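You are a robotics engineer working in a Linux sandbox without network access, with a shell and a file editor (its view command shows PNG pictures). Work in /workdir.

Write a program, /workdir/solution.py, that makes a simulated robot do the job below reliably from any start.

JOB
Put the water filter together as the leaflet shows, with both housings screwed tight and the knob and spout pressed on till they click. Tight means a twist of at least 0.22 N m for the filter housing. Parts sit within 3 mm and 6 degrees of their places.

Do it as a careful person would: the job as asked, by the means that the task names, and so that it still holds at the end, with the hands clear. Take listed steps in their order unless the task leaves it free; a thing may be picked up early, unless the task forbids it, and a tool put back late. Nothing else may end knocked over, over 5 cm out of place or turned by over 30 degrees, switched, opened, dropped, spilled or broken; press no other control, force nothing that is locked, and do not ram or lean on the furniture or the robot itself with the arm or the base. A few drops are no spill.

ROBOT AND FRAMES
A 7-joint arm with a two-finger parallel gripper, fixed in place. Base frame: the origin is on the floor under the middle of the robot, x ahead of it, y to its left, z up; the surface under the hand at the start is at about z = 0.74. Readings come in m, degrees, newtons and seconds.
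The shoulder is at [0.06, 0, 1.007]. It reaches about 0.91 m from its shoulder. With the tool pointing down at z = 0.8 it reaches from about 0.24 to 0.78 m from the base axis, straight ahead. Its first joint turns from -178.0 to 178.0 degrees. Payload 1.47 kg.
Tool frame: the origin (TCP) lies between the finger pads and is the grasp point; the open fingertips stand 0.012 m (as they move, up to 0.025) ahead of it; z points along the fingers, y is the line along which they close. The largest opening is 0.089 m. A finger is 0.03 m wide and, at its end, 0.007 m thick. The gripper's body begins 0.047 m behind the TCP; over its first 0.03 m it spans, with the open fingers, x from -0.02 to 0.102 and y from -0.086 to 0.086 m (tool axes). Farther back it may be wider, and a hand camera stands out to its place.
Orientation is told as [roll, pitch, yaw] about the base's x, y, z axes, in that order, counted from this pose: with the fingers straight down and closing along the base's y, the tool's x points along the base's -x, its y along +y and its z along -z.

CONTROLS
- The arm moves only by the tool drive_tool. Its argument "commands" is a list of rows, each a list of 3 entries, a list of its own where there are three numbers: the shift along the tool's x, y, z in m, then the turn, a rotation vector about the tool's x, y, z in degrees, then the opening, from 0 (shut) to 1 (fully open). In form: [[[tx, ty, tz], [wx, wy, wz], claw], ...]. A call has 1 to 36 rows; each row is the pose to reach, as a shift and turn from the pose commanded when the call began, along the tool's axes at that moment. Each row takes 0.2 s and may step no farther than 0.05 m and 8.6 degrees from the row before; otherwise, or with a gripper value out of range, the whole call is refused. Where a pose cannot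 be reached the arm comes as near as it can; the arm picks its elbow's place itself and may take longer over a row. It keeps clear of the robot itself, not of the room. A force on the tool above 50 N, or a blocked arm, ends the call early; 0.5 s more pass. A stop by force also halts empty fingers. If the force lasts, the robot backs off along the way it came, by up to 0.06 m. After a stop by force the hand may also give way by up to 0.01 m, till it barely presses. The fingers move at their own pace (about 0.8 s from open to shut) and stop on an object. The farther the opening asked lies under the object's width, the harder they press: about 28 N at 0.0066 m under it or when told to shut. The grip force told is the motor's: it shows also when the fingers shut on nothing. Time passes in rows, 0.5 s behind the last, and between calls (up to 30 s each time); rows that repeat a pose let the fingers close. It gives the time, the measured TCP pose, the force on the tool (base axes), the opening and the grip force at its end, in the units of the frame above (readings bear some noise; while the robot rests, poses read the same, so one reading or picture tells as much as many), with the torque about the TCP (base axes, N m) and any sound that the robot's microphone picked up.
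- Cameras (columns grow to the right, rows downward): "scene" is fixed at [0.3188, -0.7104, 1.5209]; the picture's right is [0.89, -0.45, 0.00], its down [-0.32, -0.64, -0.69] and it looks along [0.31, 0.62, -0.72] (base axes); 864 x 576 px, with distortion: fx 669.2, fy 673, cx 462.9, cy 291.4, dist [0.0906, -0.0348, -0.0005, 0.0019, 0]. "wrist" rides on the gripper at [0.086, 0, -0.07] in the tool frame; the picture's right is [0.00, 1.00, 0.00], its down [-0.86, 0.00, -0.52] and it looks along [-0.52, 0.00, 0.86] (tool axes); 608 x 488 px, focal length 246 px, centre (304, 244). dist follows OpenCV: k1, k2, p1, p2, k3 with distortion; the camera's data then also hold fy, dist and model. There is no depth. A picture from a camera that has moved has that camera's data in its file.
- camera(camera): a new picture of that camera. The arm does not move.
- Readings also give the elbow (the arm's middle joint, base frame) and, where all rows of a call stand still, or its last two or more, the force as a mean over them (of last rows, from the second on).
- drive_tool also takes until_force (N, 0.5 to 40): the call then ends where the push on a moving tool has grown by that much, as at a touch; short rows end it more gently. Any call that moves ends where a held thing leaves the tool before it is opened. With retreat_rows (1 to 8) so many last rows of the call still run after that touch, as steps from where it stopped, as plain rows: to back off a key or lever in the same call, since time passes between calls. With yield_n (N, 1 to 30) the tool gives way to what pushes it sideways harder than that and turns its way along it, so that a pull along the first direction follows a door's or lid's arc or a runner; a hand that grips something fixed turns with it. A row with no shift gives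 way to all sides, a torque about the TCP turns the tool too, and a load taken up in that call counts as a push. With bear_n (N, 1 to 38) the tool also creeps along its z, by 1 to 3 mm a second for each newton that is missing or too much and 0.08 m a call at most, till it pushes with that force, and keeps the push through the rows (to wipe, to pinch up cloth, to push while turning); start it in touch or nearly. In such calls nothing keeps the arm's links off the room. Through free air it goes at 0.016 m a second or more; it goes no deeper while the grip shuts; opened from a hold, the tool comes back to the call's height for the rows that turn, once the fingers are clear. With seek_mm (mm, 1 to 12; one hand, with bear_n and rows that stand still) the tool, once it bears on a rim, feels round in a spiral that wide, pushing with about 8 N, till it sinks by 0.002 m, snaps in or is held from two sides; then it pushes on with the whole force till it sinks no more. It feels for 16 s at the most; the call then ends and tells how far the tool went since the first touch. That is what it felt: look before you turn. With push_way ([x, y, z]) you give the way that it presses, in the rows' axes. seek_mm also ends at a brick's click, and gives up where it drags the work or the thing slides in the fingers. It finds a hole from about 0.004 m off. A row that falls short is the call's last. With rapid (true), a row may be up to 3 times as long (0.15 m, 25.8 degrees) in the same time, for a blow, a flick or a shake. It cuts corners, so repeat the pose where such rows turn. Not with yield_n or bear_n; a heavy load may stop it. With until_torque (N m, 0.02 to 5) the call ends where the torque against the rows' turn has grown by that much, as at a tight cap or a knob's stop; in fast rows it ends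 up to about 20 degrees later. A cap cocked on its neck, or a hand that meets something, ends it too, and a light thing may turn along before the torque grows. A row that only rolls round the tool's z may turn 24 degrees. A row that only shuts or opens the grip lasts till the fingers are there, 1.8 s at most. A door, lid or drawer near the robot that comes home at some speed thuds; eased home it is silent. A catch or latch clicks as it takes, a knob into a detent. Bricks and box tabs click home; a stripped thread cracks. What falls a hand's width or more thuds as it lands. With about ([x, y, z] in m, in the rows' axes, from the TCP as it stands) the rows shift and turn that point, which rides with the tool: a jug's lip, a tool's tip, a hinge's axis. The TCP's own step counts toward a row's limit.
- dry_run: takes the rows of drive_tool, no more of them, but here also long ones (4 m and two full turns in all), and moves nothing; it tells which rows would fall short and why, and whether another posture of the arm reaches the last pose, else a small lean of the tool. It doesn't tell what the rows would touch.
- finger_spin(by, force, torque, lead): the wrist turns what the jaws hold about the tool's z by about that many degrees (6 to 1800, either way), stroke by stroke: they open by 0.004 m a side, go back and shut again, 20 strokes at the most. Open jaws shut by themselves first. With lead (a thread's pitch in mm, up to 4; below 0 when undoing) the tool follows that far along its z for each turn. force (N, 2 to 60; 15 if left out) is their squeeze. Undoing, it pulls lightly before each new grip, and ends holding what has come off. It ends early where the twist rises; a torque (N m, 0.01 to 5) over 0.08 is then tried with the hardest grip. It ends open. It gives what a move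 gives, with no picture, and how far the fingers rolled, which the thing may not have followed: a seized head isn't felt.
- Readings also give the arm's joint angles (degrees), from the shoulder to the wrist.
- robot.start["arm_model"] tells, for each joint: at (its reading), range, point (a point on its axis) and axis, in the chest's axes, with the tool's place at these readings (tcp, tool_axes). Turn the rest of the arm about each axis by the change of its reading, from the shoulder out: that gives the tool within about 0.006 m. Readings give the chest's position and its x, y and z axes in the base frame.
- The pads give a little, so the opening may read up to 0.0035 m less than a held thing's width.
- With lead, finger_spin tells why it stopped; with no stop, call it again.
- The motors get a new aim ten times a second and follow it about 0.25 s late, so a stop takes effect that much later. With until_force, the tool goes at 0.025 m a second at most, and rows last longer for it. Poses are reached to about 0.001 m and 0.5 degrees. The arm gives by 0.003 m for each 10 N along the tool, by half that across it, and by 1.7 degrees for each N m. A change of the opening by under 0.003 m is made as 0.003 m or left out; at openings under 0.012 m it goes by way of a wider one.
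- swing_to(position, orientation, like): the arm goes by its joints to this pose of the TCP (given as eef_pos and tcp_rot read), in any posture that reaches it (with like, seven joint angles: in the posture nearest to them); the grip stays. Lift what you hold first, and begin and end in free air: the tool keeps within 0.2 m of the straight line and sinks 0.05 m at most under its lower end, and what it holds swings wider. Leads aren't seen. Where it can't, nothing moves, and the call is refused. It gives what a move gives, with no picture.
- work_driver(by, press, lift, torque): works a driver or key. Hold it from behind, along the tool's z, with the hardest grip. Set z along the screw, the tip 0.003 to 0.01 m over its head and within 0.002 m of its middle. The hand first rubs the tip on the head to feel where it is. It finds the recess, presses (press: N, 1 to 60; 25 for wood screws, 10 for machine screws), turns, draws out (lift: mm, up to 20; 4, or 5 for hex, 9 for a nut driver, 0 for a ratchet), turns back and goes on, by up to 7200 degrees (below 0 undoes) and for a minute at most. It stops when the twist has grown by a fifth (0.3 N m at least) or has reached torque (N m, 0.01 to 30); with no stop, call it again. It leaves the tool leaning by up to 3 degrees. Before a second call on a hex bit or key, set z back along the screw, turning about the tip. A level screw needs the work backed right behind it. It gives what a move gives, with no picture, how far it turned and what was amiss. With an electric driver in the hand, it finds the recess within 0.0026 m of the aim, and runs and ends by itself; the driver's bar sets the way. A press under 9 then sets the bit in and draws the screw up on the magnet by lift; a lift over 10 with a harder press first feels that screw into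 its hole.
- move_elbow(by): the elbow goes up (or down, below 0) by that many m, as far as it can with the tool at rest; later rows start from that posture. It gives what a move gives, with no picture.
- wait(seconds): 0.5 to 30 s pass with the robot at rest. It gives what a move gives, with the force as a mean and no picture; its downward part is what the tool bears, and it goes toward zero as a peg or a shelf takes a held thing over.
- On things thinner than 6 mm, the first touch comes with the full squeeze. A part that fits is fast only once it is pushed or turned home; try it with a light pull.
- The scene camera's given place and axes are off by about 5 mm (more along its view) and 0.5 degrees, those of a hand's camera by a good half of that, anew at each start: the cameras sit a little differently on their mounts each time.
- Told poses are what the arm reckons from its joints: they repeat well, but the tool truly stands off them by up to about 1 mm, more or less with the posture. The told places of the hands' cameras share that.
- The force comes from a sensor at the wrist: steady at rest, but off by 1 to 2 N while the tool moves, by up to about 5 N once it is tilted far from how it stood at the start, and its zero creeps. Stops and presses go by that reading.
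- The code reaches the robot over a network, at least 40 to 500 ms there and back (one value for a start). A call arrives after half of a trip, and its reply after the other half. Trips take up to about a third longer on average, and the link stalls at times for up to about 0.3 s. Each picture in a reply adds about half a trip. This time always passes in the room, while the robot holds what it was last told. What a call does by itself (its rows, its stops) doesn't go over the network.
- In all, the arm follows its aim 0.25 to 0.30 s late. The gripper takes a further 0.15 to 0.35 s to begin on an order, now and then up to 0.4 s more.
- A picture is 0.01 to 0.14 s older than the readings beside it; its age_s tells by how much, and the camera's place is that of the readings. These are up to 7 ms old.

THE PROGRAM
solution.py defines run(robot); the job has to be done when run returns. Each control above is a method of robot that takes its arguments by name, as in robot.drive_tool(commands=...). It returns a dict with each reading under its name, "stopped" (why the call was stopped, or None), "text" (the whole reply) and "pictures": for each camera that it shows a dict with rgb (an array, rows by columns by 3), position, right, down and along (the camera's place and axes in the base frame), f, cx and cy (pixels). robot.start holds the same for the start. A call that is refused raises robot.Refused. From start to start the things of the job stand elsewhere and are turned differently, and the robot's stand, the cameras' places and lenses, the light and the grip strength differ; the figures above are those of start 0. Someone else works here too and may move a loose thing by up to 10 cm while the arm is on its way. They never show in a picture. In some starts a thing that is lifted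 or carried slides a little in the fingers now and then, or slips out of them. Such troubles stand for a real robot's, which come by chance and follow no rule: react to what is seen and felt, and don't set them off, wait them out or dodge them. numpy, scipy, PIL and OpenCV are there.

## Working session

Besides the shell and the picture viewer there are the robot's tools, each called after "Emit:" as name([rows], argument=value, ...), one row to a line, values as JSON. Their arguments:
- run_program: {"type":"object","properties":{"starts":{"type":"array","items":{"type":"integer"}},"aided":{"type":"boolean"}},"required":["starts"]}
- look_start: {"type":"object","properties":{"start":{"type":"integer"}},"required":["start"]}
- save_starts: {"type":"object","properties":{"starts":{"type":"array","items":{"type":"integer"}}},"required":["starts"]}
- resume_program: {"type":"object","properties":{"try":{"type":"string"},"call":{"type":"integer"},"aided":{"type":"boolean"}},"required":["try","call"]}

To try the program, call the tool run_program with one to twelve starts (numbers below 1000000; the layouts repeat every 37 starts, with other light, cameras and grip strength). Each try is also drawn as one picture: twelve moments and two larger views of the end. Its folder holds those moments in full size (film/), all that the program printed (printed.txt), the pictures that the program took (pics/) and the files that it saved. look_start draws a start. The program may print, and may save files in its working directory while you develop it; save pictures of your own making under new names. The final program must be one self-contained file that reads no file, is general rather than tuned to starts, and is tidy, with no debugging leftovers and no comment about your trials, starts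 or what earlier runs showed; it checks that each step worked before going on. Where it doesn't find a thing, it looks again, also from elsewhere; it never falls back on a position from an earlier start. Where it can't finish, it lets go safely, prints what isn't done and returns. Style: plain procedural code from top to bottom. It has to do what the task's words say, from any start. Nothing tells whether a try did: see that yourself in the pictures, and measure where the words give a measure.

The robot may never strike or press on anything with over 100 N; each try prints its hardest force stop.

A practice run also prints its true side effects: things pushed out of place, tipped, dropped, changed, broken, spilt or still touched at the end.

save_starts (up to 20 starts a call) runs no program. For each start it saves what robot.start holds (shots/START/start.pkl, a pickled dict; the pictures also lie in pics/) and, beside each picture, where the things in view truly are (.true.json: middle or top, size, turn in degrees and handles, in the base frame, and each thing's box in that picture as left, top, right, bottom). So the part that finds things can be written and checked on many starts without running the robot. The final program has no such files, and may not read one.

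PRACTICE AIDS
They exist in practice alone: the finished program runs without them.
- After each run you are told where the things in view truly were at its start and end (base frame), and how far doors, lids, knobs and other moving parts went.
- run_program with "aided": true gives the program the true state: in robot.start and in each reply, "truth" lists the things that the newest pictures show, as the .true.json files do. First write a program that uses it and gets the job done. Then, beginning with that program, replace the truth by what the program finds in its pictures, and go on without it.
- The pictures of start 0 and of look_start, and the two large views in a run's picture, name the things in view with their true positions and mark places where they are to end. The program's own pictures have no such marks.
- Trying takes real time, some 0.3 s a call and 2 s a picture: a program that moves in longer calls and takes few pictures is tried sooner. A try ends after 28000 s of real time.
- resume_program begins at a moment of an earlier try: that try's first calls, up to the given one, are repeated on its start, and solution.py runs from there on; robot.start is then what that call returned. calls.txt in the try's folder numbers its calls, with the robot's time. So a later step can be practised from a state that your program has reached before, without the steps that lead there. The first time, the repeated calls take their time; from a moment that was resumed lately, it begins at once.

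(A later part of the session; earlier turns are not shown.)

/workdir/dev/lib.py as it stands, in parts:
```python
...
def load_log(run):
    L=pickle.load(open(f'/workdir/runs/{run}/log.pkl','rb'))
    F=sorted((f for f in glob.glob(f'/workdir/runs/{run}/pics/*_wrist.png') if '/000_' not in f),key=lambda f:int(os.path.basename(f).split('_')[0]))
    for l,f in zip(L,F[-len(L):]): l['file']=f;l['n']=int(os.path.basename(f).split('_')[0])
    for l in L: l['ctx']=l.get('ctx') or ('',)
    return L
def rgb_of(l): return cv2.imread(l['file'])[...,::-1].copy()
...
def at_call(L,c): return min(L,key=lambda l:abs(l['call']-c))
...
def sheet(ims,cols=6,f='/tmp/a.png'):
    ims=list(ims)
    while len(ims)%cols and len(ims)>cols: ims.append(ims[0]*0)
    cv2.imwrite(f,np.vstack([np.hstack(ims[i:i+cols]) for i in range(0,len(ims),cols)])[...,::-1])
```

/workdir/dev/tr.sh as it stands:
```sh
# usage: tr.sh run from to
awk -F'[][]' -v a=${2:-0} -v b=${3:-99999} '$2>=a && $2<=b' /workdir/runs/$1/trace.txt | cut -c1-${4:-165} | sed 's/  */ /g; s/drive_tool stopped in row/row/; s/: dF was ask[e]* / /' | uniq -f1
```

Emit:
run_program(starts=[8,12,14,15,16,17,19,20,22,23], aided=true)

```text
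start 8: the program ran to its end; ended at 1165 s after 658 calls; force stops 0; side effects: none; picture: runs/029_start8/film.png
truly, at the start (base frame, m): sealing ring middle [0.541, -0.15, 0.754], turned -89.0 degrees; white filter cartridge middle [0.555, 0.324, 0.787], turned 87.0 degrees; sealing ring middle [0.541, -0.229, 0.754], turned -89.0 degrees; black filter cartridge middle [0.521, 0.225, 0.787], turned -164.0 degrees; filter housing middle [0.678, 0.481, 0.768], turned 60.0 degrees; filter housing middle [0.683, 0.226, 0.768], turned -87.0 degrees; spout middle [0.701, 0.054, 0.751], turned 66.0 degrees; tap knob middle [0.612, -0.114, 0.751], turned 172.0 degrees
truly, at the end (base frame, m): sealing ring middle [0.59, 0.192, 0.77], turned -139.0 degrees; white filter cartridge middle [0.591, 0.192, 0.83], turned 81.0 degrees; sealing ring middle [0.59, 0.104, 0.77], turned -87.0 degrees; black filter cartridge middle [0.59, 0.105, 0.83], turned -154.0 degrees; filter housing middle [0.59, 0.104, 0.839], turned -75.0 degrees; filter housing middle [0.59, 0.192, 0.839], turned 175.0 degrees; spout middle [0.587, 0.036, 0.831], turned -94.0 degrees; tap knob middle [0.572, -0.01, 0.779], turned 167.0 degrees
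trying again: the second ring has left the fingers
the filter is put together
cpu 70 pics 81

start 12: the program ran to its end; ended at 1246 s after 700 calls; force stops 0; side effects: none; picture: runs/029_start12/film.png
truly, at the start (base frame, m): sealing ring middle [0.54, -0.195, 0.754], turned -90.0 degrees; white filter cartridge middle [0.65, 0.357, 0.787], turned 82.0 degrees; sealing ring middle [0.542, -0.27, 0.754], turned -88.0 degrees; black filter cartridge middle [0.461, 0.155, 0.787], turned 35.0 degrees; filter housing middle [0.69, 0.035, 0.768], turned -29.0 degrees; filter housing middle [0.758, 0.426, 0.768], turned 133.0 degrees; spout middle [0.403, 0.021, 0.751], turned 87.0 degrees; tap knob middle [0.445, -0.286, 0.751], turned -38.0 degrees
truly, at the end (base frame, m): sealing ring middle [0.59, 0.143, 0.77], turned -87.0 degrees; white filter cartridge middle [0.59, 0.143, 0.83], turned 82.0 degrees; sealing ring middle [0.59, 0.055, 0.77], turned -90.0 degrees; black filter cartridge middle [0.59, 0.054, 0.83], turned 30.0 degrees; filter housing middle [0.59, 0.142, 0.839], turned 167.0 degrees; filter housing middle [0.59, 0.054, 0.839], turned -164.0 degrees; spout middle [0.587, -0.016, 0.831], turned -90.0 degrees; tap knob middle [0.572, -0.06, 0.779], turned -42.0 degrees
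trying again: the held thing left the tool; the commanded pose is now the measured one
the filter is put together
cpu 79 pics 87

start 14: the program ran to its end; ended at 1392 s after 877 calls; force stops 0; side effects: none; picture: runs/029_start14/film.png
truly, at the start (base frame, m): sealing ring middle [0.538, -0.245, 0.754], turned -89.0 degrees; white filter cartridge middle [0.439, -0.009, 0.787], turned -76.0 degrees; sealing ring middle [0.54, -0.335, 0.754], turned -90.0 degrees; black filter cartridge middle [0.436, 0.083, 0.787], turned 175.0 degrees; filter housing middle [0.498, 0.278, 0.768], turned 157.0 degrees; filter housing middle [0.62, 0.22, 0.768], turned -84.0 degrees; spout middle [0.689, -0.124, 0.751], turned -81.0 degrees; tap knob middle [0.373, -0.104, 0.751], turned 105.0 degrees
truly, at the end (base frame, m): sealing ring middle [0.59, 0.092, 0.77], turned -98.0 degrees; white filter cartridge middle [0.59, 0.092, 0.83], turned -75.0 degrees; sealing ring middle [0.59, 0.004, 0.77], turned -98.0 degrees; black filter cartridge middle [0.59, 0.004, 0.83], turned 180.0 degrees; filter housing middle [0.59, 0.004, 0.839], turned -137.0 degrees; filter housing middle [0.59, 0.092, 0.839], turned -60.0 degrees; spout middle [0.587, -0.066, 0.831], turned -89.0 degrees; tap knob middle [0.572, -0.11, 0.779], turned -148.0 degrees
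trying again: the second housing is no longer where it was
the knob does not go in, and is taken anew
the filter is put together
cpu 77 pics 91

start 15: the program ran to its end; ended at 1655 s after 1091 calls; force stops 0; side effects: none; picture: runs/029_start15/film.png
truly, at the start (base frame, m): sealing ring middle [0.59, -0.145, 0.754], turned -90.0 degrees; white filter cartridge middle [0.567, 0.293, 0.787], turned 157.0 degrees; sealing ring middle [0.59, -0.235, 0.754], turned -90.0 degrees; black filter cartridge middle [0.451, 0.266, 0.787], turned 61.0 degrees; filter housing middle [0.74, 0.035, 0.768], turned 160.0 degrees; filter housing middle [0.744, 0.196, 0.768], turned 69.0 degrees; spout middle [0.807, -0.085, 0.751], turned -39.0 degrees; tap knob middle [0.468, -0.096, 0.751], turned 96.0 degrees
truly, at the end (base frame, m): sealing ring middle [0.64, 0.192, 0.77], turned -86.0 degrees; white filter cartridge middle [0.64, 0.192, 0.83], turned 156.0 degrees; sealing ring middle [0.64, 0.104, 0.77], turned -88.0 degrees; black filter cartridge middle [0.64, 0.105, 0.83], turned 83.0 degrees; filter housing middle [0.64, 0.104, 0.839], turned -143.0 degrees; filter housing middle [0.64, 0.192, 0.839], turned 113.0 degrees; spout middle [0.637, 0.034, 0.831], turned -90.0 degrees; tap knob middle [0.622, -0.01, 0.779], turned 0.0 degrees
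the black cartridge does not go in, and is taken anew
trying again: the held thing left the tool; the commanded pose is now the measured one
trying again: stopped in row 18: the arm was blocked (forearm on something outside); the commanded pose is now the measured one
trying again: the held thing left the tool; the commanded pose is now the measured one
the filter is put together
cpu 97 pics 115

start 16: the program ran to its end; ended at 790 s after 363 calls; force stops 0; side effects: none; picture: runs/029_start16/film.png
truly, at the start (base frame, m): sealing ring middle [0.54, -0.145, 0.754], turned -90.0 degrees; white filter cartridge middle [0.558, 0.475, 0.787], turned -90.0 degrees; sealing ring middle [0.541, -0.232, 0.754], turned -86.0 degrees; black filter cartridge middle [0.531, 0.558, 0.787], turned -85.0 degrees; filter housing middle [0.508, 0.191, 0.768], turned -142.0 degrees; filter housing middle [0.426, 0.401, 0.768], turned -25.0 degrees; spout middle [0.766, 0.114, 0.751], turned -37.0 degrees; tap knob middle [0.733, -0.05, 0.751], turned -98.0 degrees
truly, at the end (base frame, m): sealing ring middle [0.59, 0.192, 0.77], turned -85.0 degrees; white filter cartridge middle [0.59, 0.192, 0.83], turned -85.0 degrees; sealing ring middle [0.59, 0.105, 0.77], turned -81.0 degrees; black filter cartridge middle [0.591, 0.104, 0.83], turned -90.0 degrees; filter housing middle [0.59, 0.192, 0.848], turned -145.0 degrees; filter housing middle [0.426, 0.401, 0.768], turned -25.0 degrees; spout middle [0.766, 0.114, 0.751], turned -37.0 degrees; tap knob middle [0.733, -0.05, 0.751], turned -98.0 degrees; leaflet middle [0.943, 0.101, 0.873], turned -86.0 degrees
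trying again: the first housing could not be measured
trying again: the first housing could not be measured
trying again: the first housing could not be measured
trying again: the first housing could not be measured
trying again: the first housing could not be measured
trying again: the first housing could not be measured
trying again: the first housing could not be measured
trying again: the first housing could not be measured
trying again: the first housing could not be measured
trying again: the first housing could not be measured
trying again: the first housing could not be measured
trying again: the first housing could not be measured
trying again: the first housing could not be measured
trying again: the first housing could not be measured
trying again: the first housing could not be measured
not done: outer housing, inner housing, knob, spout
cpu 351 pics 45

start 17: the program ran to its end; ended at 1118 s after 662 calls; force stops 0; side effects: none; picture: runs/029_start17/film.png
truly, at the start (base frame, m): sealing ring middle [0.54, -0.245, 0.754], turned -90.0 degrees; white filter cartridge middle [0.435, -0.044, 0.787], turned 84.0 degrees; sealing ring middle [0.539, -0.33, 0.754], turned -87.0 degrees; black filter cartridge middle [0.76, 0.345, 0.787], turned 176.0 degrees; filter housing middle [0.497, 0.344, 0.768], turned -44.0 degrees; filter housing middle [0.5, 0.186, 0.768], turned 74.0 degrees; spout middle [0.643, -0.291, 0.75], turned -168.0 degrees; tap knob middle [0.516, 0.012, 0.751], turned -121.0 degrees
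truly, at the end (base frame, m): sealing ring middle [0.59, 0.092, 0.77], turned -87.0 degrees; white filter cartridge middle [0.59, 0.092, 0.83], turned 79.0 degrees; sealing ring middle [0.59, 0.004, 0.77], turned -89.0 degrees; black filter cartridge middle [0.59, 0.004, 0.83], turned 176.0 degrees; filter housing middle [0.59, 0.004, 0.839], turned -117.0 degrees; filter housing middle [0.59, 0.092, 0.839], turned 119.0 degrees; spout middle [0.587, -0.066, 0.831], turned -90.0 degrees; tap knob middle [0.572, -0.11, 0.779], turned -116.0 degrees
trying again: no place for the held part
the filter is put together
cpu 79 pics 80

start 19: the program ran to its end; ended at 1145 s after 823 calls; force stops 0; side effects: none; picture: runs/029_start19/film.png
truly, at the start (base frame, m): sealing ring middle [0.54, -0.195, 0.754], turned -90.0 degrees; white filter cartridge middle [0.439, 0.057, 0.787], turned -62.0 degrees; sealing ring middle [0.539, -0.288, 0.754], turned -90.0 degrees; black filter cartridge middle [0.47, 0.218, 0.787], turned -96.0 degrees; filter housing middle [0.69, 0.022, 0.768], turned 34.0 degrees; filter housing middle [0.642, 0.282, 0.768], turned 59.0 degrees; spout middle [0.782, -0.166, 0.751], turned -98.0 degrees; tap knob middle [0.515, -0.079, 0.751], turned 143.0 degrees
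truly, at the end (base frame, m): sealing ring middle [0.54, 0.174, 0.762], turned -179.0 degrees; white filter cartridge middle [0.354, -0.405, 0.787], turned -58.0 degrees; sealing ring middle [0.539, -0.288, 0.754], turned -90.0 degrees; black filter cartridge middle [0.421, 0.346, 0.787], turned -105.0 degrees; filter housing middle [0.574, 0.345, 0.807], turned -141.0 degrees; filter housing middle [0.348, 0.527, 0.807], turned -38.0 degrees; spout middle [0.782, -0.166, 0.751], turned -98.0 degrees; tap knob middle [0.515, -0.079, 0.751], turned 143.0 degrees
trying again: it found no way there; nothing moved
trying again: the held thing left the tool; the commanded pose is now the measured one
trying again: the fingers missed the second ring
not done: outer ring, inner ring, white cartridge, black cartridge, outer housing, inner housing, knob, spout
cpu 118 pics 129

start 20: the program ran to its end; ended at 1488 s after 743 calls; force stops 0; side effects: none; picture: runs/029_start20/film.png
truly, at the start (base frame, m): sealing ring middle [0.315, -0.591, 0.754], turned -135.0 degrees; white filter cartridge middle [0.373, -0.365, 0.787], turned -68.0 degrees; sealing ring middle [0.251, -0.654, 0.754], turned -135.0 degrees; black filter cartridge middle [0.637, -0.267, 0.787], turned 155.0 degrees; filter housing middle [0.487, -0.278, 0.768], turned 32.0 degrees; filter housing middle [0.717, -0.48, 0.768], turned -155.0 degrees; spout middle [0.639, -0.417, 0.751], turned 35.0 degrees; tap knob middle [0.136, -0.539, 0.751], turned 10.0 degrees
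truly, at the end (base frame, m): sealing ring middle [0.589, -0.388, 0.77], turned -136.0 degrees; white filter cartridge middle [0.589, -0.388, 0.83], turned -63.0 degrees; sealing ring middle [0.526, -0.45, 0.77], turned -168.0 degrees; black filter cartridge middle [0.526, -0.45, 0.83], turned 160.0 degrees; filter housing middle [0.588, -0.388, 0.839], turned 64.0 degrees; filter housing middle [0.526, -0.45, 0.839], turned -163.0 degrees; spout middle [0.639, -0.416, 0.751], turned 71.0 degrees; tap knob middle [0.433, -0.518, 0.779], turned 15.0 degrees
trying again: no grip on the spout can be found
trying again: no grip on the spout can be found
trying again: no grip on the spout can be found
trying again: no grip on the spout can be found
trying again: no grip on the spout can be found
trying again: no grip on the spout can be found
trying again: no grip on the spout can be found
trying again: no grip on the spout can be found
trying again: no grip on the spout can be found
trying again: no grip on the spout can be found
trying again: no grip on the spout can be found
trying again: no grip on the spout can be found
trying again: no grip on the spout can be found
trying again: no grip on the spout can be found
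trying again: no grip on the spout can be found
trying again: no grip on the spout can be found
not done: spout
cpu 149 pics 100

start 22: the program ran to its end; ended at 1491 s after 995 calls; force stops 0; side effects: none; picture: runs/029_start22/film.png
truly, at the start (base frame, m): sealing ring middle [0.536, -0.002, 0.754], turned -89.0 degrees; white filter cartridge middle [0.673, 0.354, 0.787], turned 35.0 degrees; sealing ring middle [0.539, -0.085, 0.754], turned -92.0 degrees; black filter cartridge middle [0.547, 0.637, 0.787], turned -140.0 degrees; filter housing middle [0.496, 0.297, 0.768], turned 90.0 degrees; filter housing middle [0.703, 0.568, 0.768], turned -131.0 degrees; spout middle [0.685, -0.001, 0.751], turned 113.0 degrees; tap knob middle [0.723, -0.141, 0.751], turned 135.0 degrees
truly, at the end (base frame, m): sealing ring middle [0.59, 0.342, 0.77], turned -92.0 degrees; white filter cartridge middle [0.59, 0.342, 0.83], turned 36.0 degrees; sealing ring middle [0.59, 0.254, 0.77], turned -91.0 degrees; black filter cartridge middle [0.59, 0.255, 0.83], turned -145.0 degrees; filter housing middle [0.59, 0.342, 0.839], turned 131.0 degrees; filter housing middle [0.59, 0.254, 0.839], turned -172.0 degrees; spout middle [0.587, 0.185, 0.831], turned -91.0 degrees; tap knob middle [0.572, 0.14, 0.779], turned -90.0 degrees
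trying again: the held thing left the tool; the commanded pose is now the measured one
trying again: the held thing left the tool; the commanded pose is now the measured one
trying again: stopped in row 21: the arm was blocked (forearm on something outside); the commanded pose is now the measured one
trying again: stopped in row 13: the arm was blocked (forearm on something outside); the commanded pose is now the measured one
the filter is put together
cpu 86 pics 117

start 23: the program ran to its end; ended at 1339 s after 835 calls; force stops 0; side effects: none; picture: runs/029_start23/film.png
truly, at the start (base frame, m): sealing ring middle [0.59, 0.315, 0.754], turned -45.0 degrees; white filter cartridge middle [0.367, 0.478, 0.787], turned 82.0 degrees; sealing ring middle [0.654, 0.251, 0.754], turned -45.0 degrees; black filter cartridge middle [0.438, 0.744, 0.787], turned 137.0 degrees; filter housing middle [0.274, 0.644, 0.768], turned 116.0 degrees; filter housing middle [0.558, 0.636, 0.768], turned 105.0 degrees; spout middle [0.399, 0.323, 0.751], turned -151.0 degrees; tap knob middle [0.583, 0.485, 0.751], turned 114.0 degrees
truly, at the end (base frame, m): sealing ring middle [0.387, 0.588, 0.77], turned -34.0 degrees; white filter cartridge middle [0.388, 0.588, 0.83], turned 78.0 degrees; sealing ring middle [0.45, 0.526, 0.77], turned -41.0 degrees; black filter cartridge middle [0.45, 0.527, 0.83], turned 137.0 degrees; filter housing middle [0.388, 0.588, 0.839], turned -14.0 degrees; filter housing middle [0.45, 0.526, 0.839], turned -157.0 degrees; spout middle [0.497, 0.474, 0.831], turned -45.0 degrees; tap knob middle [0.518, 0.433, 0.779], turned 118.0 degrees
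trying again: the second housing has left the fingers
trying again: the held thing left the tool; the commanded pose is now the measured one
trying again: the spout has left the fingers
trying again: it found no way there; nothing moved
the filter is put together
cpu 92 pics 103
```

```bash
cd /workdir && echo 16; bash dev/tr.sh 029_start16 255 400 | head -20; echo 19; bash dev/tr.sh 029_start19 0 900 | grep -v "^\[[0-9]*\] row\|hold met\|lowered True\|picked" | head -70
```

```text
16
[270] hold met 0.68/0.71 w 0.0368 d [-0.1 -0.1 0.6 -0. -0. -0. ] err [-0.5 -0.6 1.1] true tilt 0 yaw -90.0
[274] row 21 z=0.8529 F=[0.2, 1.0, 0.3] w=0.0368
[274] lowered True [ 0.4 0.1 -0.4] F [0.2, 1.0, 0.3]
[285] inspect 1s black cartridge at [0.5904 0.1045 0.8299] tilt 0.2 err [-0.6 0.5 -0.1] true tilt 0 yaw -90.0
[285] is_at True [ 0.7 -1. 0.1] 
[285] ===== black cartridge True t=385
[293] inspect 1s first housing at [0.5071 0.1869 0.7688] tilt 90.0 err [-0.4 -0.5 0.8] true tilt 90 yaw -142.0
[293] plan first housing seat=True 1s cost 1.85 w 0.056/0.072 lean 70 tcp [16.7713 0. 41.2767] tilt 28 yz 0.34 xz -0.32 spare 0.275
[301] picked met 0.56 w 0.0552 dz -0.6
[303] hold met 0.52/0.58 w 0.0552 d [ 6.3 -0.1 -3.5 -0. 0. -0. ] err [-0.3 -1.7 1.4] true tilt 90 yaw 4.0
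[303] place seat=True 0s tilt 70 yz 0.00 xz 0.94 spare 0.317
[327] hold met 0.58/0.58 w 0.0552 d [ 0.6 -0. -0.2 0. 0. 0.1] err [-0.2 0.8 -1.6] true tilt 0 yaw -145.0
[331] row 21 z=0.8206 F=[0.3, 2.3, -6.4] w=0.0552
[331] lowered True [-0.4 0. -1.8] F [0.3, 2.3, -6.4]
[334] !! trying again: the first housing could not be measured
[363] ===== housing False t=790
[363] !! not done: outer housing, inner housing, knob, spout
[363] !! cpu 351 pics 45
19
[0] REFUSED swing_to it found no way there; nothing moved [-97. -56. 47. 117. 39. 105. 125.] [-48. -34. 0. 131. 0. 52. 0.]
[0] REFUSED swing_to it found no way there; nothing moved [-97. -56. 47. 117. 39. 105. 125.] [-72. -45. 23. 124. 19. 79. 63.]
[1] REFUSED swing_to it found no way there; nothing moved [-86. -51. 36. 120. 30. 93. 93.] [-72. -45. 23. 124. 19. 79. 63.]
[2] REFUSED swing_to it found no way there; nothing moved [-79. -48. 30. 122. 24. 86. 78.] [-72. -45. 23. 124. 19. 79. 63.]
[2] !! trying again: it found no way there; nothing moved
[52] survey 32s missing [] base [0.5891 0.0505 0.7399] 0.1
[61] inspect 1s second ring at [ 0.5397 -0.1936 0.7539] tilt 0.0 err [-0.3 1.4 -0.1] true tilt 0 yaw -90.0
[61] plan second ring seat=True 0s cost 0.61 w 0.011/0.022 lean 0 tcp [ 0. 22.4 27.8465] tilt 0 yz -0.00 xz -0.00 spare 0.204
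[74] place seat=True 0s tilt 1 yz 0.01 xz 0.02 spare 0.183
[92] swing_to the held thing left the tool; the commanded pose is now the measured o z=0.8837 F=[0.4, 0.4, 0.5] w=0.0
[92] !! trying again: the held thing left the tool; the commanded pose is now the measured one
[95] find_missing second ring ['second ring']
[128] inspect 4s second ring at [0.5375 0.1739 0.7623] tilt 38.1 err [-2.5 -0.1 0.3] true tilt 130 yaw -179.0
[128] plan second ring seat=True 0s None
[128] plan second ring seat=False 0s None
[128] plan second ring seat=True 0s cost 1.06 w 0.011/0.022 lean 0 tcp [ 0. 22.4 27.8465] tilt 38 yz -0.31 xz 0.53 spare 0.329
[128] plan second ring seat=True 0s None
[128] plan second ring seat=False 0s None
[128] plan second ring seat=True 0s None
[128] plan second ring seat=False 0s None
[128] plan second ring seat=True 0s None
[128] plan second ring seat=False 0s None
[138] inspect 1s black cartridge at [0.4696 0.2183 0.7874] tilt 0.0 err [-0.4 0.3 0.4] true tilt 0 yaw -96.0
[138] plan black cartridge seat=False 3s cost 0.51 w 0.038/0.054 lean 0 tcp [ 0. 0. 70.0413] tilt 0 yz -0.00 xz 0.00 spare 0.256
[149] place seat=False 0s tilt 0 yz 0.00 xz 0.00 spare 0.219
[182] inspect 1s second ring at [0.5392 0.1739 0.7627] tilt 50.1 err [-0.8 -0.1 0.7] true tilt 130 yaw -179.0
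[182] plan second ring seat=True 0s cost 1.45 w 0.011/0.022 lean 0 tcp [ 0. 22.4 27.8465] tilt 50 yz -0.26 xz 0.72 spare 0.347
[194] !! trying again: the fingers missed the second ring
[207] inspect 1s second ring at [0.5391 0.1738 0.7626] tilt 49.9 err [-0.9 -0.2 0.6] true tilt 130 yaw -179.0
[207] plan second ring seat=True 0s None
[207] plan second ring seat=False 0s None
[207] plan second ring seat=True 0s None
[207] plan second ring seat=False 0s None
[207] plan second ring seat=True 0s None
[207] plan second ring seat=False 0s None
[207] plan second ring seat=True 0s None
[207] plan second ring seat=False 0s None
[218] inspect 1s first housing at [0.6419 0.2862 0.7679] tilt 90.0 err [-2.1 1.2 -0.1] true tilt 90 yaw 59.0
[218] plan first housing seat=False 1s cost 1.49 w 0.056/0.072 lean 40 tcp [ 9.3667 0. 68.1628] tilt 50 yz 0.00 xz 0.77 spare 0.201
[229] place seat=False 0s tilt 40 yz -0.00 xz -0.64 spare 0.105
[271] inspect 1s second ring at [0.5388 0.1736 0.7627] tilt 49.9 err [-1.2 -0.4 0.7] true tilt 130 yaw -179.0
[271] plan second ring seat=True 0s None
[271] plan second ring seat=False 0s None
[271] plan second ring seat=True 0s None
[271] plan second ring seat=False 0s None
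[271] plan second ring seat=True 0s None
[271] plan second ring seat=False 0s None
[281] inspect 1s white cartridge at [0.438 0.0571 0.7874] tilt 0.0 err [-1. 0.1 0.4] true tilt 0 yaw -62.0
[281] plan white cartridge seat=False 3s cost 0.58 w 0.038/0.054 lean 0 tcp [ 0. 0. 83.5413] tilt 0 yz -0.00 xz 0.00 spare 0.334
[292] place seat=False 0s tilt 0 yz 0.00 xz 0.00 spare 0.215
[331] inspect 1s second ring at [0.5392 0.1737 0.7625] tilt 49.8 err [-0.8 -0.3 0.5] true tilt 130 yaw -179.0
[331] plan second ring seat=True 0s None
[331] plan second ring seat=False 0s None
[331] plan second ring seat=True 0s None
[331] plan second ring seat=False 0s None
[342] inspect 2s second housing at [0.6896 0.0268 0.7679] tilt 90.0 err [-1.1 1.2 -0.1] true tilt 90 yaw 34.0
[342] plan second housing seat=False 1s cost 1.61 w 0.056/0.072 lean 60 tcp [ 4.8255 0. 35.286 ] tilt 30 yz 0.00 xz -0.50 spare 0.102
[354] place seat=False 0s tilt 60 yz 0.00 xz 0.87 spare 0.251
[397] inspect 1s second ring at [0.5389 0.1738 0.7622] tilt 49.9 err [-1.1 -0.2 0.2] true tilt 130 yaw -179.0
[397] plan second ring seat=True 0s None
[397] plan second ring seat=False 0s None
[397] plan second ring seat=True 0s None
[397] plan second ring seat=False 0s None
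[408] inspect 1s second housing at [0.5739 0.3469 0.8033] tilt 0.0 err [-1.3 -0.1 -0.1] true tilt 0 yaw -135.0
[408] plan second housing seat=False 3s cost 0.54 w 0.056/0.072 lean 0 tcp [ 0. 0. 99.322] tilt 0 yz -0.00 xz 0.00 spare 0.097
[421] place seat=False 0s tilt 0 yz 0.00 xz 0.00 spare 0.096
[439] inspect 1s second ring at [0.5389 0.1738 0.7624] tilt 49.7 err [-1.1 -0.2 0.4] true tilt 130 yaw -179.0
[439] plan second ring seat=True 0s None
[439] plan second ring seat=False 0s None
[439] plan second ring seat=True 0s None
```

```bash
cd /workdir && echo 15; grep -B7 -A3 "!! t" runs/029_start15/trace.txt | cut -c1-170 | sed 's/  */ /g'; echo 22; grep -B6 -A2 "!! tr" runs/029_start22/trace.txt | cut -c1-170| sed 's/  */ /g'
```

```text
15
[387] drive_tool stopped in row 6: dF was aske z=0.8775 F=[0.4, -1.1, -0.2] w=0.0372
[391] drive_tool stopped in row 6: dF was aske z=0.8773 F=[0.2, -0.6, 0.1] w=0.0372
[395] drive_tool stopped in row 6: dF was aske z=0.8775 F=[-0.2, 0.0, -0.4] w=0.0372
[399] drive_tool stopped in row 5: dF was aske z=0.8773 F=[-1.1, 1.7, -0.9] w=0.0372
[403] drive_tool stopped in row 5: dF was aske z=0.877 F=[-0.9, 0.0, -0.7] w=0.0369
[407] drive_tool stopped in row 5: dF was aske z=0.8772 F=[-3.2, -0.6, 0.7] w=0.0369
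[410] lowered False [ 1.8 -2.3 46.2] F [-0.3, -0.8, -1.6]
[410] !! the black cartridge does not go in, and is taken anew
[410] place seat=False 0s tilt 0 yz 0.00 xz 0.00 spare 0.219
[435] hold met 0.37/0.42 w 0.0369 d [-0. -0. 6.9 -0. -0. -0. ] err [-0.3 -0.5 24.8] true tilt 2 yaw 73.0
[439] drive_tool stopped in row 3: dF was aske z=0.8349 F=[-0.3, -1.0, 0.1] w=0.0369
--
[693] ===== housing True t=1110
[702] inspect 1s knob at [ 0.4674 -0.0958 0.7504] tilt 0.0 err [-0.6 0.2 0.4] true tilt 0 yaw 96.0
[702] plan knob seat=True 1s cost 0.84 w 0.030/0.046 lean 0 tcp [ 0. 0. 33.1297] tilt 0 yz -0.00 xz -0.00 spare 0.304
[711] picked met 0.70 w 0.0289 dz -0.2
[713] hold met 0.63/0.65 w 0.0289 d [-0.8 0. 1.1 -0. 0. 0. ] err [-0.7 -0.3 0.3] true tilt 0 yaw 96.0
[713] place seat=True 0s tilt 0 yz 0.00 xz 0.00 spare 0.160
[717] swing_to the held thing left the tool; the commanded pose is now the measured o {'heard': 'thud'} z=0.8831 F=[0.1, -1.0, -1.0] w=0.0
[717] !! trying again: the held thing left the tool; the commanded pose is now the measured one
[720] find_missing knob ['knob']
[754] inspect 3s knob at [ 0.4408 -0.1752 0.7552] tilt 90.0 err [-0.3 0.3 1.2] true tilt 90 yaw 115.0
[754] plan knob seat=True 0s cost 2.18 w 0.030/0.046 lean 80 tcp [20.8087 0. 19.1691] tilt 10 yz 0.00 xz -0.17 spare 0.268
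[762] picked met 0.72 w 0.0289 dz 0.4
[764] hold met 0.68/0.68 w 0.0289 d [-0.2 0.1 -0.1 0. -0. 0. ] err [0.2 0.4 0.9] true tilt 90 yaw 115.0
[764] place seat=True 0s tilt 80 yz 0.00 xz 0.98 spare 0.321
[788] hold met 0.42/0.55 w 0.0289 d [-4.5 0. 1.7 0. -0. 0. ] TAKEN [-4.5 0. 1.7 0. -0. 0. ] err [ 0.4 0.4 -1. ] true tilt 2 yaw 30.0
[788] place seat=True 0s tilt 80 yz 0.00 xz 0.98 spare 0.324
[791] hold met 0.53/0.55 w 0.0289 d [-0.7 0. 0.5 0. -0. 0. ] err [ 0.3 0.8 -1.6] true tilt 2 yaw 30.0
[794] drive_tool stopped in row 18: the arm was blocked (forearm on something outside); z=0.8221 F=[1.0, 0.3, -0.6] w=0.0289
[794] !! trying again: stopped in row 18: the arm was blocked (forearm on something outside); the commanded pose is now the measured one
[798] hold met 0.58/0.58 w 0.0289 d [ 0.1 0. -0.4 0. -0. 0. ] err [ 0.9 -0.1 -1.3] true tilt 2 yaw 31.0
[798] place seat=True 0s tilt 80 yz 0.00 xz 0.98 spare 0.325
[825] hold met 0.35/0.60 w 0.0289 d [-4.7 0. -0.4 0. -0. 0. ] TAKEN [-4.7 0. -0.4 0. -0. 0. ] err [-0.5 -0. -1.9] true tilt 2 yaw 1.0
--
[928] lowered True [-0.3 0.3 -2. ] F [0.1, -1.0, -0.6]
[938] inspect 2s spout at [0.4316 0.3327 0.7505] tilt 93.6 err [ 0.2 -1.4 -0.5] true tilt 94 yaw -53.0
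[938] plan spout seat=True 2s cost 2.25 w 0.028/0.044 lean 60 tcp [ 0. 19.8549 45.0709] tilt 34 yz 0.09 xz -0.55 spare 0.287
[947] picked met 0.55 w 0.0281 dz 0.4
[949] hold met 0.47/0.53 w 0.0281 d [2. 0.3 0.1 0. 0. 0.1] err [0.2 0.3 0.3] true tilt 94 yaw -51.0
[949] place seat=True 0s tilt 60 yz 0.00 xz 0.87 spare 0.204
[950] swing_to the held thing left the tool; the commanded pose is now the measured o z=0.8454 F=[-0.3, -0.5, -1.4] w=0.0
[950] !! trying again: the held thing left the tool; the commanded pose is now the measured one
[953] find_missing spout ['spout']
[974] inspect 4s spout at [0.438 0.3339 0.752 ] tilt 93.6 err [-0.5 -1.1 0.7] true tilt 95 yaw -90.0
[974] plan spout seat=True 2s cost 2.14 w 0.028/0.044 lean 50 tcp [ 0. 19.3673 48.5024] tilt 44 yz 0.00 xz 0.69 spare 0.312
--
[1061] is_at True [0.2 1.2 0.5] -0.6
[1069] drive_tool stopped in row 13: dF was ask z=0.9319 F=[-0.6, -0.9, -0.7] w=0.0
[1075] drive_tool {'heard': 'snap'} z=0.9303 F=[-1.9, -1.7, 24.0] w=0.0
[1078] press True [(24, [-4.0, -1.0, 21.0]), (28, [-2.0, -2.0, 24.0]), (10, [-2.0, -1.0, 12.0]), (2, [-0.0, -1.0, 2.0])]
[1087] inspect 3s spout at [0.6318 0.0337 0.8322] tilt 0.4 err [-0.8 -0. 1.4] true tilt 0 yaw -90.0
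[1087] is_at True [0.1 1.1 0.4] 0.1
[1087] ===== spout True t=1647
[1091] !! the filter is put together
[1091] !! cpu 97 pics 115
22
[524] inspect 1s knob at [ 0.7227 -0.1407 0.7495] tilt 0.0 err [-0.3 0.3 -0.5] true tilt 0 yaw 135.0
[524] plan knob seat=True 0s cost 0.84 w 0.030/0.046 lean 0 tcp [ 0. 0. 33.1297] tilt 0 yz 0.00 xz 0.00 spare 0.045
[533] picked met 0.67 w 0.0296 dz 0.0
[535] hold met 0.66/0.66 w 0.0296 d [ 0.1 0.1 0.6 0. -0. 0. ] err [-0.6 0.2 -0.5] true tilt 0 yaw 135.0
[535] place seat=True 0s tilt 0 yz -0.00 xz 0.00 spare 0.191
[541] swing_to the held thing left the tool; the commanded pose is now the measured o {'heard': 'thud'} z=0.9071 F=[0.2, 0.6, -0.3] w=0.0
[541] !! trying again: the held thing left the tool; the commanded pose is now the measured one
[544] find_missing knob ['knob']
[578] inspect 3s knob at [ 0.6617 -0.1 0.7519] tilt 179.6 err [-0.3 -0. -0.1] true tilt 180 yaw -89.0
--
[644] inspect 1s knob at [0.3681 0.3936 0.7543] tilt 90.0 err [ 0.4 -0.1 0.3] true tilt 90 yaw -45.0
[644] plan knob seat=True 1s cost 2.28 w 0.030/0.046 lean 80 tcp [20.8087 0. 19.1691] tilt 10 yz 0.00 xz -0.17 spare 0.274
[654] picked met 0.67 w 0.0288 dz 1.0
[656] hold met 0.72/0.74 w 0.0288 d [ 0.5 0.1 -0.4 -0. -0. -0. ] err [ 0.5 -0.1 -0.3] true tilt 90 yaw -45.0
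[656] place seat=True 0s tilt 80 yz -0.00 xz 0.98 spare 0.288
[663] swing_to the held thing left the tool; the commanded pose is now the measured o {'heard': 'thud'} z=0.9561 F=[1.0, 0.2, -0.9] w=0.0
[663] !! trying again: the held thing left the tool; the commanded pose is now the measured one
[666] find_missing knob ['knob']
[687] inspect 2s knob at [0.4755 0.6379 0.7521] tilt 179.1 err [-0.5 -0.1 0.1] true tilt 180 yaw -48.0
--
[741] plan knob seat=True 1s cost 2.30 w 0.030/0.046 lean 80 tcp [20.8087 0. 19.1691] tilt 10 yz 0.00 xz -0.17 spare 0.274
[751] picked met 0.67 w 0.0288 dz -0.4
[753] hold met 0.72/0.72 w 0.0288 d [-0.3 0. -0.5 0. -0. 0. ] err [-1. -0.9 0.2] true tilt 90 yaw -31.0
[753] place seat=True 0s tilt 80 yz 0.00 xz 0.98 spare 0.331
[778] hold met 0.65/0.67 w 0.0288 d [-1.4 0. 0.6 -0. -0. -0. ] err [0.7 0.1 1.3] true tilt 1 yaw -150.0
[781] drive_tool stopped in row 21: the arm was blocked (forearm on something outside); z=0.801 F=[3.2, 0.6, -0.7] w=0.0288
[781] !! trying again: stopped in row 21: the arm was blocked (forearm on something outside); the commanded pose is now the measured one
[785] hold met 0.62/0.66 w 0.0288 d [-1.7 -0. 1. -0. -0. -0. ] err [-0.3 0.3 1.5] true tilt 1 yaw -150.0
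[785] place seat=True 0s tilt 80 yz -0.00 xz 0.98 spare 0.349
[790] hold met 0.66/0.66 w 0.0288 d [-1.2 0. 0.3 -0. -0. -0. ] err [-0.3 0.2 1. ] true tilt 0 yaw 180.0
[793] drive_tool stopped in row 13: the arm was blocked (forearm on something outside); z=0.8221 F=[3.0, 0.3, -1.1] w=0.0288
[793] !! trying again: stopped in row 13: the arm was blocked (forearm on something outside); the commanded pose is now the measured one
[796] hold met 0.65/0.65 w 0.0288 d [-1.9 0. 1.2 -0. -0. -0. ] err [0. 0.5 1.2] true tilt 0 yaw 180.0
[796] place seat=True 0s tilt 80 yz 0.00 xz 0.98 spare 0.100
```

```bash
cd /workdir && f(){ grep -B$2 -A$3 "$4" runs/029_start$1/trace.txt | cut -c1-170 | sed 's/  */ /g; s/drive_tool stopped in row/row/; s/: dF was ask[e]* / /'; echo; }; bash dev/tr.sh 029_start15 215 300 | head -12; echo 14; f 14 4 3 "no longer"; bash dev/tr.sh 029_start14 0 9999 | grep -A8 "plan knob" | head -12;  f 14 2 8 "knob does not"; echo 17; f 17 5 4 "no place"; echo 23; f 23 4 2 "!! try"; echo 8; tail -14 runs/029_start8/trace.txt | cut -c1-150
```

```text
[228] hold met 0.64/0.67 w 0.0377 d [-0.6 0. 0.2 0. -0. 0. ] err [-0.4 -0.5 1. ] true tilt 0 yaw 157.0
[232] row 20 z=0.8525 F=[-0.1, -1.1, 0.3] w=0.0377
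[232] lowered True [ 0.4 0.5 -0.4] F [-0.1, -1.1, 0.3]
[243] inspect 1s white cartridge at [0.6392 0.1925 0.829 ] tilt 0.1 err [-0.8 -0.5 -1. ] true tilt 0 yaw 157.0
[243] is_at True [ 0.6 -1.3 0.1] 
[243] ===== white cartridge True t=346
[253] inspect 1s black cartridge at [0.4507 0.2651 0.7879] tilt 0.0 err [-0.3 -0.9 0.9] true tilt 0 yaw 61.0
[253] plan black cartridge seat=True 3s cost 0.01 w 0.038/0.054 lean 0 tcp [ 0. 0. 70.0413] tilt 0 yz -0.00 xz 0.00 spare 0.248
[264] picked met 0.83 w 0.038 dz -0.7
[266] hold met 0.42/0.46 w 0.038 d [ 0.4 -0. -5.8 -0. -0. 0. ] err [-1. -0.8 25.4] true tilt 0 yaw 63.0
[266] place seat=True 0s tilt 0 yz 0.00 xz 0.00 spare 0.126
[291] hold met 0.41/0.43 w 0.0377 d [-0.6 -0. 5. 0. 0. -0. ] err [-0.5 -0.5 25.9] true tilt 0 yaw 68.0
14
[286] is_at True [ 0.6 -0.6 0.1] 
[286] ===== black cartridge True t=410
[297] inspect 2s second housing at [0.6193 0.2156 0.7675] tilt 90.0 err [-0.9 -0.7 -0.5] true tilt 90 yaw -84.0
[297] plan second housing seat=True 1s cost 1.11 w 0.056/0.072 lean 60 tcp [12.6197 0. 64.286 ] tilt 30 yz 0.00 xz -0.50 spare 0.077
[304] !! trying again: the second housing is no longer where it was
[331] inspect 4s second housing at [0.6749 0.2386 0.7675] tilt 90.0 err [-0.6 0.5 -0.5] true tilt 90 yaw -72.0
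[331] plan second housing seat=True 0s cost 1.41 w 0.056/0.072 lean 80 tcp [ 5.4873 0. 33.4676] tilt 10 yz 0.00 xz -0.17 spare 0.049
[339] picked met 0.56 w 0.0558 dz -0.7

[493] plan knob seat=True 1s cost 1.48 w 0.030/0.046 lean 30 tcp [ 1.0206 0. 35.2678] tilt 30 yz -0.00 xz 0.50 spare 0.326
[502] picked met 0.59 w 0.0296 dz 0.3
[504] hold met 0.68/0.70 w 0.0296 d [ 0.4 0. 0.3 0. -0. 0. ] err [-0.2 -0.4 -0.1] true tilt 0 yaw 105.0
[504] place seat=True 0s tilt 30 yz -0.00 xz 0.50 spare 0.307
[527] hold met 0.71/0.73 w 0.0296 d [-2.1 0.1 2.3 0. -0. 0. ] err [-0.1 0.5 -0.3] true tilt 0 yaw -154.0
[530] row 17 z=0.8138 F=[0.0, 0.0, 0.4] w=0.0296
[534] row 5 z=0.8139 F=[0.0, 0.2, 0.6] w=0.0296
[538] row 6 z=0.8144 F=[0.2, 0.1, 0.3] w=0.0296
[542] row 6 z=0.814 F=[0.1, -0.4, 0.6] w=0.0296
--
[687] plan knob seat=True 1s cost 0.84 w 0.030/0.046 lean 0 tcp [ 0. 0. 33.1297] tilt 0 yz 0.00 xz -0.00 spare 0.223
[696] picked met 0.67 w 0.0293 dz -0.8
[642] row 6 z=0.8149 F=[0.0, 0.1, 0.7] w=0.0296
[645] lowered False [-0.3 0.2 34.5] F [0.4, 0.3, 0.0]
[645] !! the knob does not go in, and is taken anew
[645] place seat=False 0s tilt 30 yz 0.00 xz 0.50 spare 0.259
[673] hold met 0.69/0.73 w 0.0296 d [-2. 0. 1.7 0. -0. 0. ] err [-0.4 -0. -1.8] true tilt 3 yaw -154.0
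[677] row 21 z=0.7747 F=[0.3, 0.1, 0.6] w=0.0296
[677] lowered True [ 0.4 -0.2 -0.3] F [0.3, 0.1, 0.6]
[687] inspect 1s knob at [0.4645 0.294 0.7495] tilt 0.0 err [-0.5 0. -0.5] true tilt 0 yaw -153.0
[687] plan knob seat=True 1s cost 0.84 w 0.030/0.046 lean 0 tcp [ 0. 0. 33.1297] tilt 0 yz 0.00 xz -0.00 spare 0.223
[696] picked met 0.67 w 0.0293 dz -0.8
[698] hold met 0.68/0.68 w 0.0293 d [-1.3 0.1 1.6 -0. -0. 0. ] err [-0.7 0.6 -0.5] true tilt 0 yaw -154.0

17
[442] ===== housing True t=804
[450] inspect 1s knob at [0.5172 0.0108 0.7498] tilt 0.0 err [ 1.2 -1.2 -0.2] true tilt 0 yaw -121.0
[450] plan knob seat=True 1s cost 1.72 w 0.030/0.046 lean 10 tcp [ 3.6691 0. 30.5587] tilt 10 yz 0.00 xz -0.17 spare 0.310
[464] picked met 0.61 w 0.03 dz 0.0
[466] hold met 0.63/0.66 w 0.03 d [-0.8 0. 1.3 0. -0. -0. ] err [ 0.9 -0.5 -0.3] true tilt 0 yaw -121.0
[466] !! trying again: no place for the held part
[470] hold met 0.66/0.67 w 0.03 d [-0.8 0. 1.2 0. -0. -0. ] err [ 0.8 -0.6 -0.7] true tilt 0 yaw -121.0
[470] place seat=True 0s tilt 10 yz 0.00 xz -0.17 spare 0.239
[510] hold met 0.70/0.71 w 0.03 d [-0.6 0. 1. -0. -0. 0. ] err [ 1.3 -0.6 0.2] true tilt 0 yaw -116.0
[513] row 18 z=0.8087 F=[1.2, -0.5, -0.8] w=0.03

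23
[397] ===== housing True t=632
[406] inspect 2s second housing at [0.5572 0.64 0.7684] tilt 90.0 err [0. 0.5 0.4] true tilt 90 yaw 105.0
[406] plan second housing seat=True 1s cost 1.37 w 0.056/0.072 lean 40 tcp [ 9.3667 0. 104.9128] tilt 51 yz 0.17 xz 0.75 spare 0.040
[415] picked met 0.67 w 0.0558 dz 0.4
[417] !! trying again: the second housing has left the fingers
[421] find_missing second housing ['second housing']
[442] inspect 5s second housing at [0.5621 0.6418 0.7684] tilt 90.0 err [-0.3 0.3 0.4] true tilt 90 yaw 14.0
--
[639] hold met 0.64/0.68 w 0.0279 d [-1.5 -0. 0.8 -0. -0. 0. ] err [-1.2 0.3 1.8] true tilt 94 yaw -149.0
[639] place seat=True 0s tilt 30 yz -0.00 xz -0.50 spare 0.084
[643] swing_to {'heard': 'thud'} z=0.934 F=[-1.3, 2.5, 0.4] w=0.019
[644] swing_to the held thing left the tool; the commanded pose is now the measured o z=0.9341 F=[-1.4, 2.4, 0.7] w=0.0
[644] !! trying again: the held thing left the tool; the commanded pose is now the measured one
[647] find_missing spout ['spout']
[668] inspect 4s spout at [0.5484 0.2331 0.751 ] tilt 95.9 err [0.8 0.4 0.2] true tilt 95 yaw 164.0
[668] plan spout seat=True 1s cost 2.50 w 0.028/0.044 lean 60 tcp [ -0. -19.8549 45.0709] tilt 36 yz 0.03 xz -0.59 spare 0.064
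[678] picked met 0.56 w 0.0275 dz -0.1
[680] !! trying again: the spout has left the fingers
[684] find_missing spout ['spout']
[706] inspect 5s spout at [0.5387 0.2199 0.7508] tilt 95.8 err [ 1.5 -0.1 -0. ] true tilt 95 yaw 152.0
--
[825] REFUSED swing_to it found no way there; nothing moved [ -5. -18. 23. 122. -104. -39. 101.] [ -48. -44. 43. 113. -127. -81. 128.]
[826] REFUSED swing_to it found no way there; nothing moved [ -26. -31. 33. 117. -115. -60. 114.] [ -48. -44. 43. 113. -127. -81. 128.]
[826] REFUSED swing_to it found no way there; nothing moved [ -26. -31. 33. 117. -115. -60. 114.] [ -37. -38. 38. 115. -121. -71. 121.]
[827] REFUSED swing_to it found no way there; nothing moved [ -31. -34. 35. 116. -118. -65. 118.] [ -37. -38. 38. 115. -121. -71. 121.]
[827] !! trying again: it found no way there; nothing moved
[831] !! the filter is put together
[831] !! cpu 92 pics 103

8
[590] place seat=True 0s tilt 90 yz 0.00 xz 1.00 spare 0.096
[615] hold met 0.53/0.62 w 0.0086 d [0.2 0.2 3.1 0.  0.  0. ]  err [-0.5 -1.3 -0.1] true tilt 1 yaw -95.0
[619]     drive_tool stopped in row 21: dF was ask  z=0.8255 F=[-0.2, -4.3, 0.2] w=0.0086
[619] lowered True [ 0.4  0.9 -1.3] F [-0.2, -4.3, 0.2]
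[630] inspect 3s spout at [0.582  0.0355 0.8319] tilt 0.8 err [-0.5 -0.4  0.2] true tilt 0 yaw -94.0
[630]   is_at True [0.2 1.4 0.7] -3.2
[637]     drive_tool stopped in row 12: dF was ask  z=0.9328 F=[-0.4, -0.7, 0.5] w=0.0
[642]     drive_tool  {'heard': 'snap'} z=0.931 F=[-2.4, -1.5, 22.4] w=0.0
[645] press True [(20, [-4.0, -0.0, 20.0]), (24, [-2.0, -1.0, 23.0]), (10, [-1.0, -1.0, 12.0]), (2, [1.0, -1.0, 5.0])]
[653] inspect 3s spout at [0.5822 0.0348 0.8319] tilt 1.0 err [-0.4 -1.   1.1] true tilt 0 yaw -94.0
[653]   is_at True [0.3 1.4 0.9] -1.4
[653] ===== spout True t=1155
[658] !! the filter is put together
[658] !! cpu 70 pics 81
```

```bash
cd /workdir && bash dev/tr.sh 029_start20 500 640 | head -30; cat > /tmp/t31.py <<'EOF'
exec(open('/workdir/dev/lib.py').read())
ims=[]
for run,c in (('029_start19',182),('029_start19',190),('029_start19',207),('029_start20',640),('029_start20',700),('029_start16',327)):
    l=at_call(load_log(run),c);ims.append(rgb_of(l)[:440,60:560])
sheet(ims,3)
EOF
python3 /tmp/t31.py
```

```text
[506] hold met 0.64/0.65 w 0.0301 d [-0.1 -0. -0.2 -0. -0. -0. ] err [-0.1 0.4 0.3] true tilt 0 yaw 15.0
[509] row 25 z=0.8034 F=[0.4, 0.1, 0.4] w=0.0301
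[509] lowered True [ 0.5 -0. -0.2] F [0.4, 0.1, 0.4]
[521] inspect 1s knob at [ 0.4331 -0.5167 0.7785] tilt 0.0 err [ 0.1 1.3 -1.5] true tilt 0 yaw 15.0
[521] is_at True [0.7 0.1 0. ] 
[530] row 10 z=0.8162 F=[0.0, 0.2, 0.6] w=0.0
[538] drive_tool {'heard': 'snap'} z=0.8147 F=[0.4, 0.7, 33.8] w=0.0
[541] press True [(32, [0.0, 1.0, 31.0]), (36, [0.0, 1.0, 34.0]), (10, [0.0, -1.0, 14.0]), (2, [2.0, -1.0, 3.0])]
[551] inspect 1s knob at [ 0.433 -0.517 0.7785] tilt 0.0 err [0. 1. 0.5] true tilt 0 yaw 15.0
[551] is_at True [0.4 0.1 0. ] 
[551] ===== knob True t=1075
[562] inspect 3s spout at [ 0.637 -0.4118 0.7503] tilt 93.9 err [ 0.6 0.5 -0.7] true tilt 94 yaw 71.0
[562] plan spout seat=True 1s None
[562] plan spout seat=False 2s None
[562] !! trying again: no grip on the spout can be found
[574] inspect 3s spout at [ 0.6373 -0.4118 0.7521] tilt 93.6 err [0.9 0.5 0.8] true tilt 94 yaw 71.0
[574] plan spout seat=True 1s None
[574] plan spout seat=False 2s None
[574] !! trying again: no grip on the spout can be found
[585] inspect 3s spout at [ 0.6371 -0.4117 0.7521] tilt 93.6 err [0.7 0.6 0.8] true tilt 94 yaw 71.0
[585] plan spout seat=True 1s None
[585] plan spout seat=False 2s None
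[585] !! trying again: no grip on the spout can be found
[600] inspect 3s spout at [ 0.6373 -0.4116 0.7514] tilt 94.3 err [0.9 0.7 0.2] true tilt 94 yaw 71.0
[600] plan spout seat=True 1s None
[600] plan spout seat=False 2s None
[600] !! trying again: no grip on the spout can be found
[611] inspect 3s spout at [ 0.6372 -0.4121 0.7521] tilt 93.6 err [0.8 0.3 0.8] true tilt 94 yaw 71.0
[611] plan spout seat=True 1s None
[611] plan spout seat=False 2s None
```

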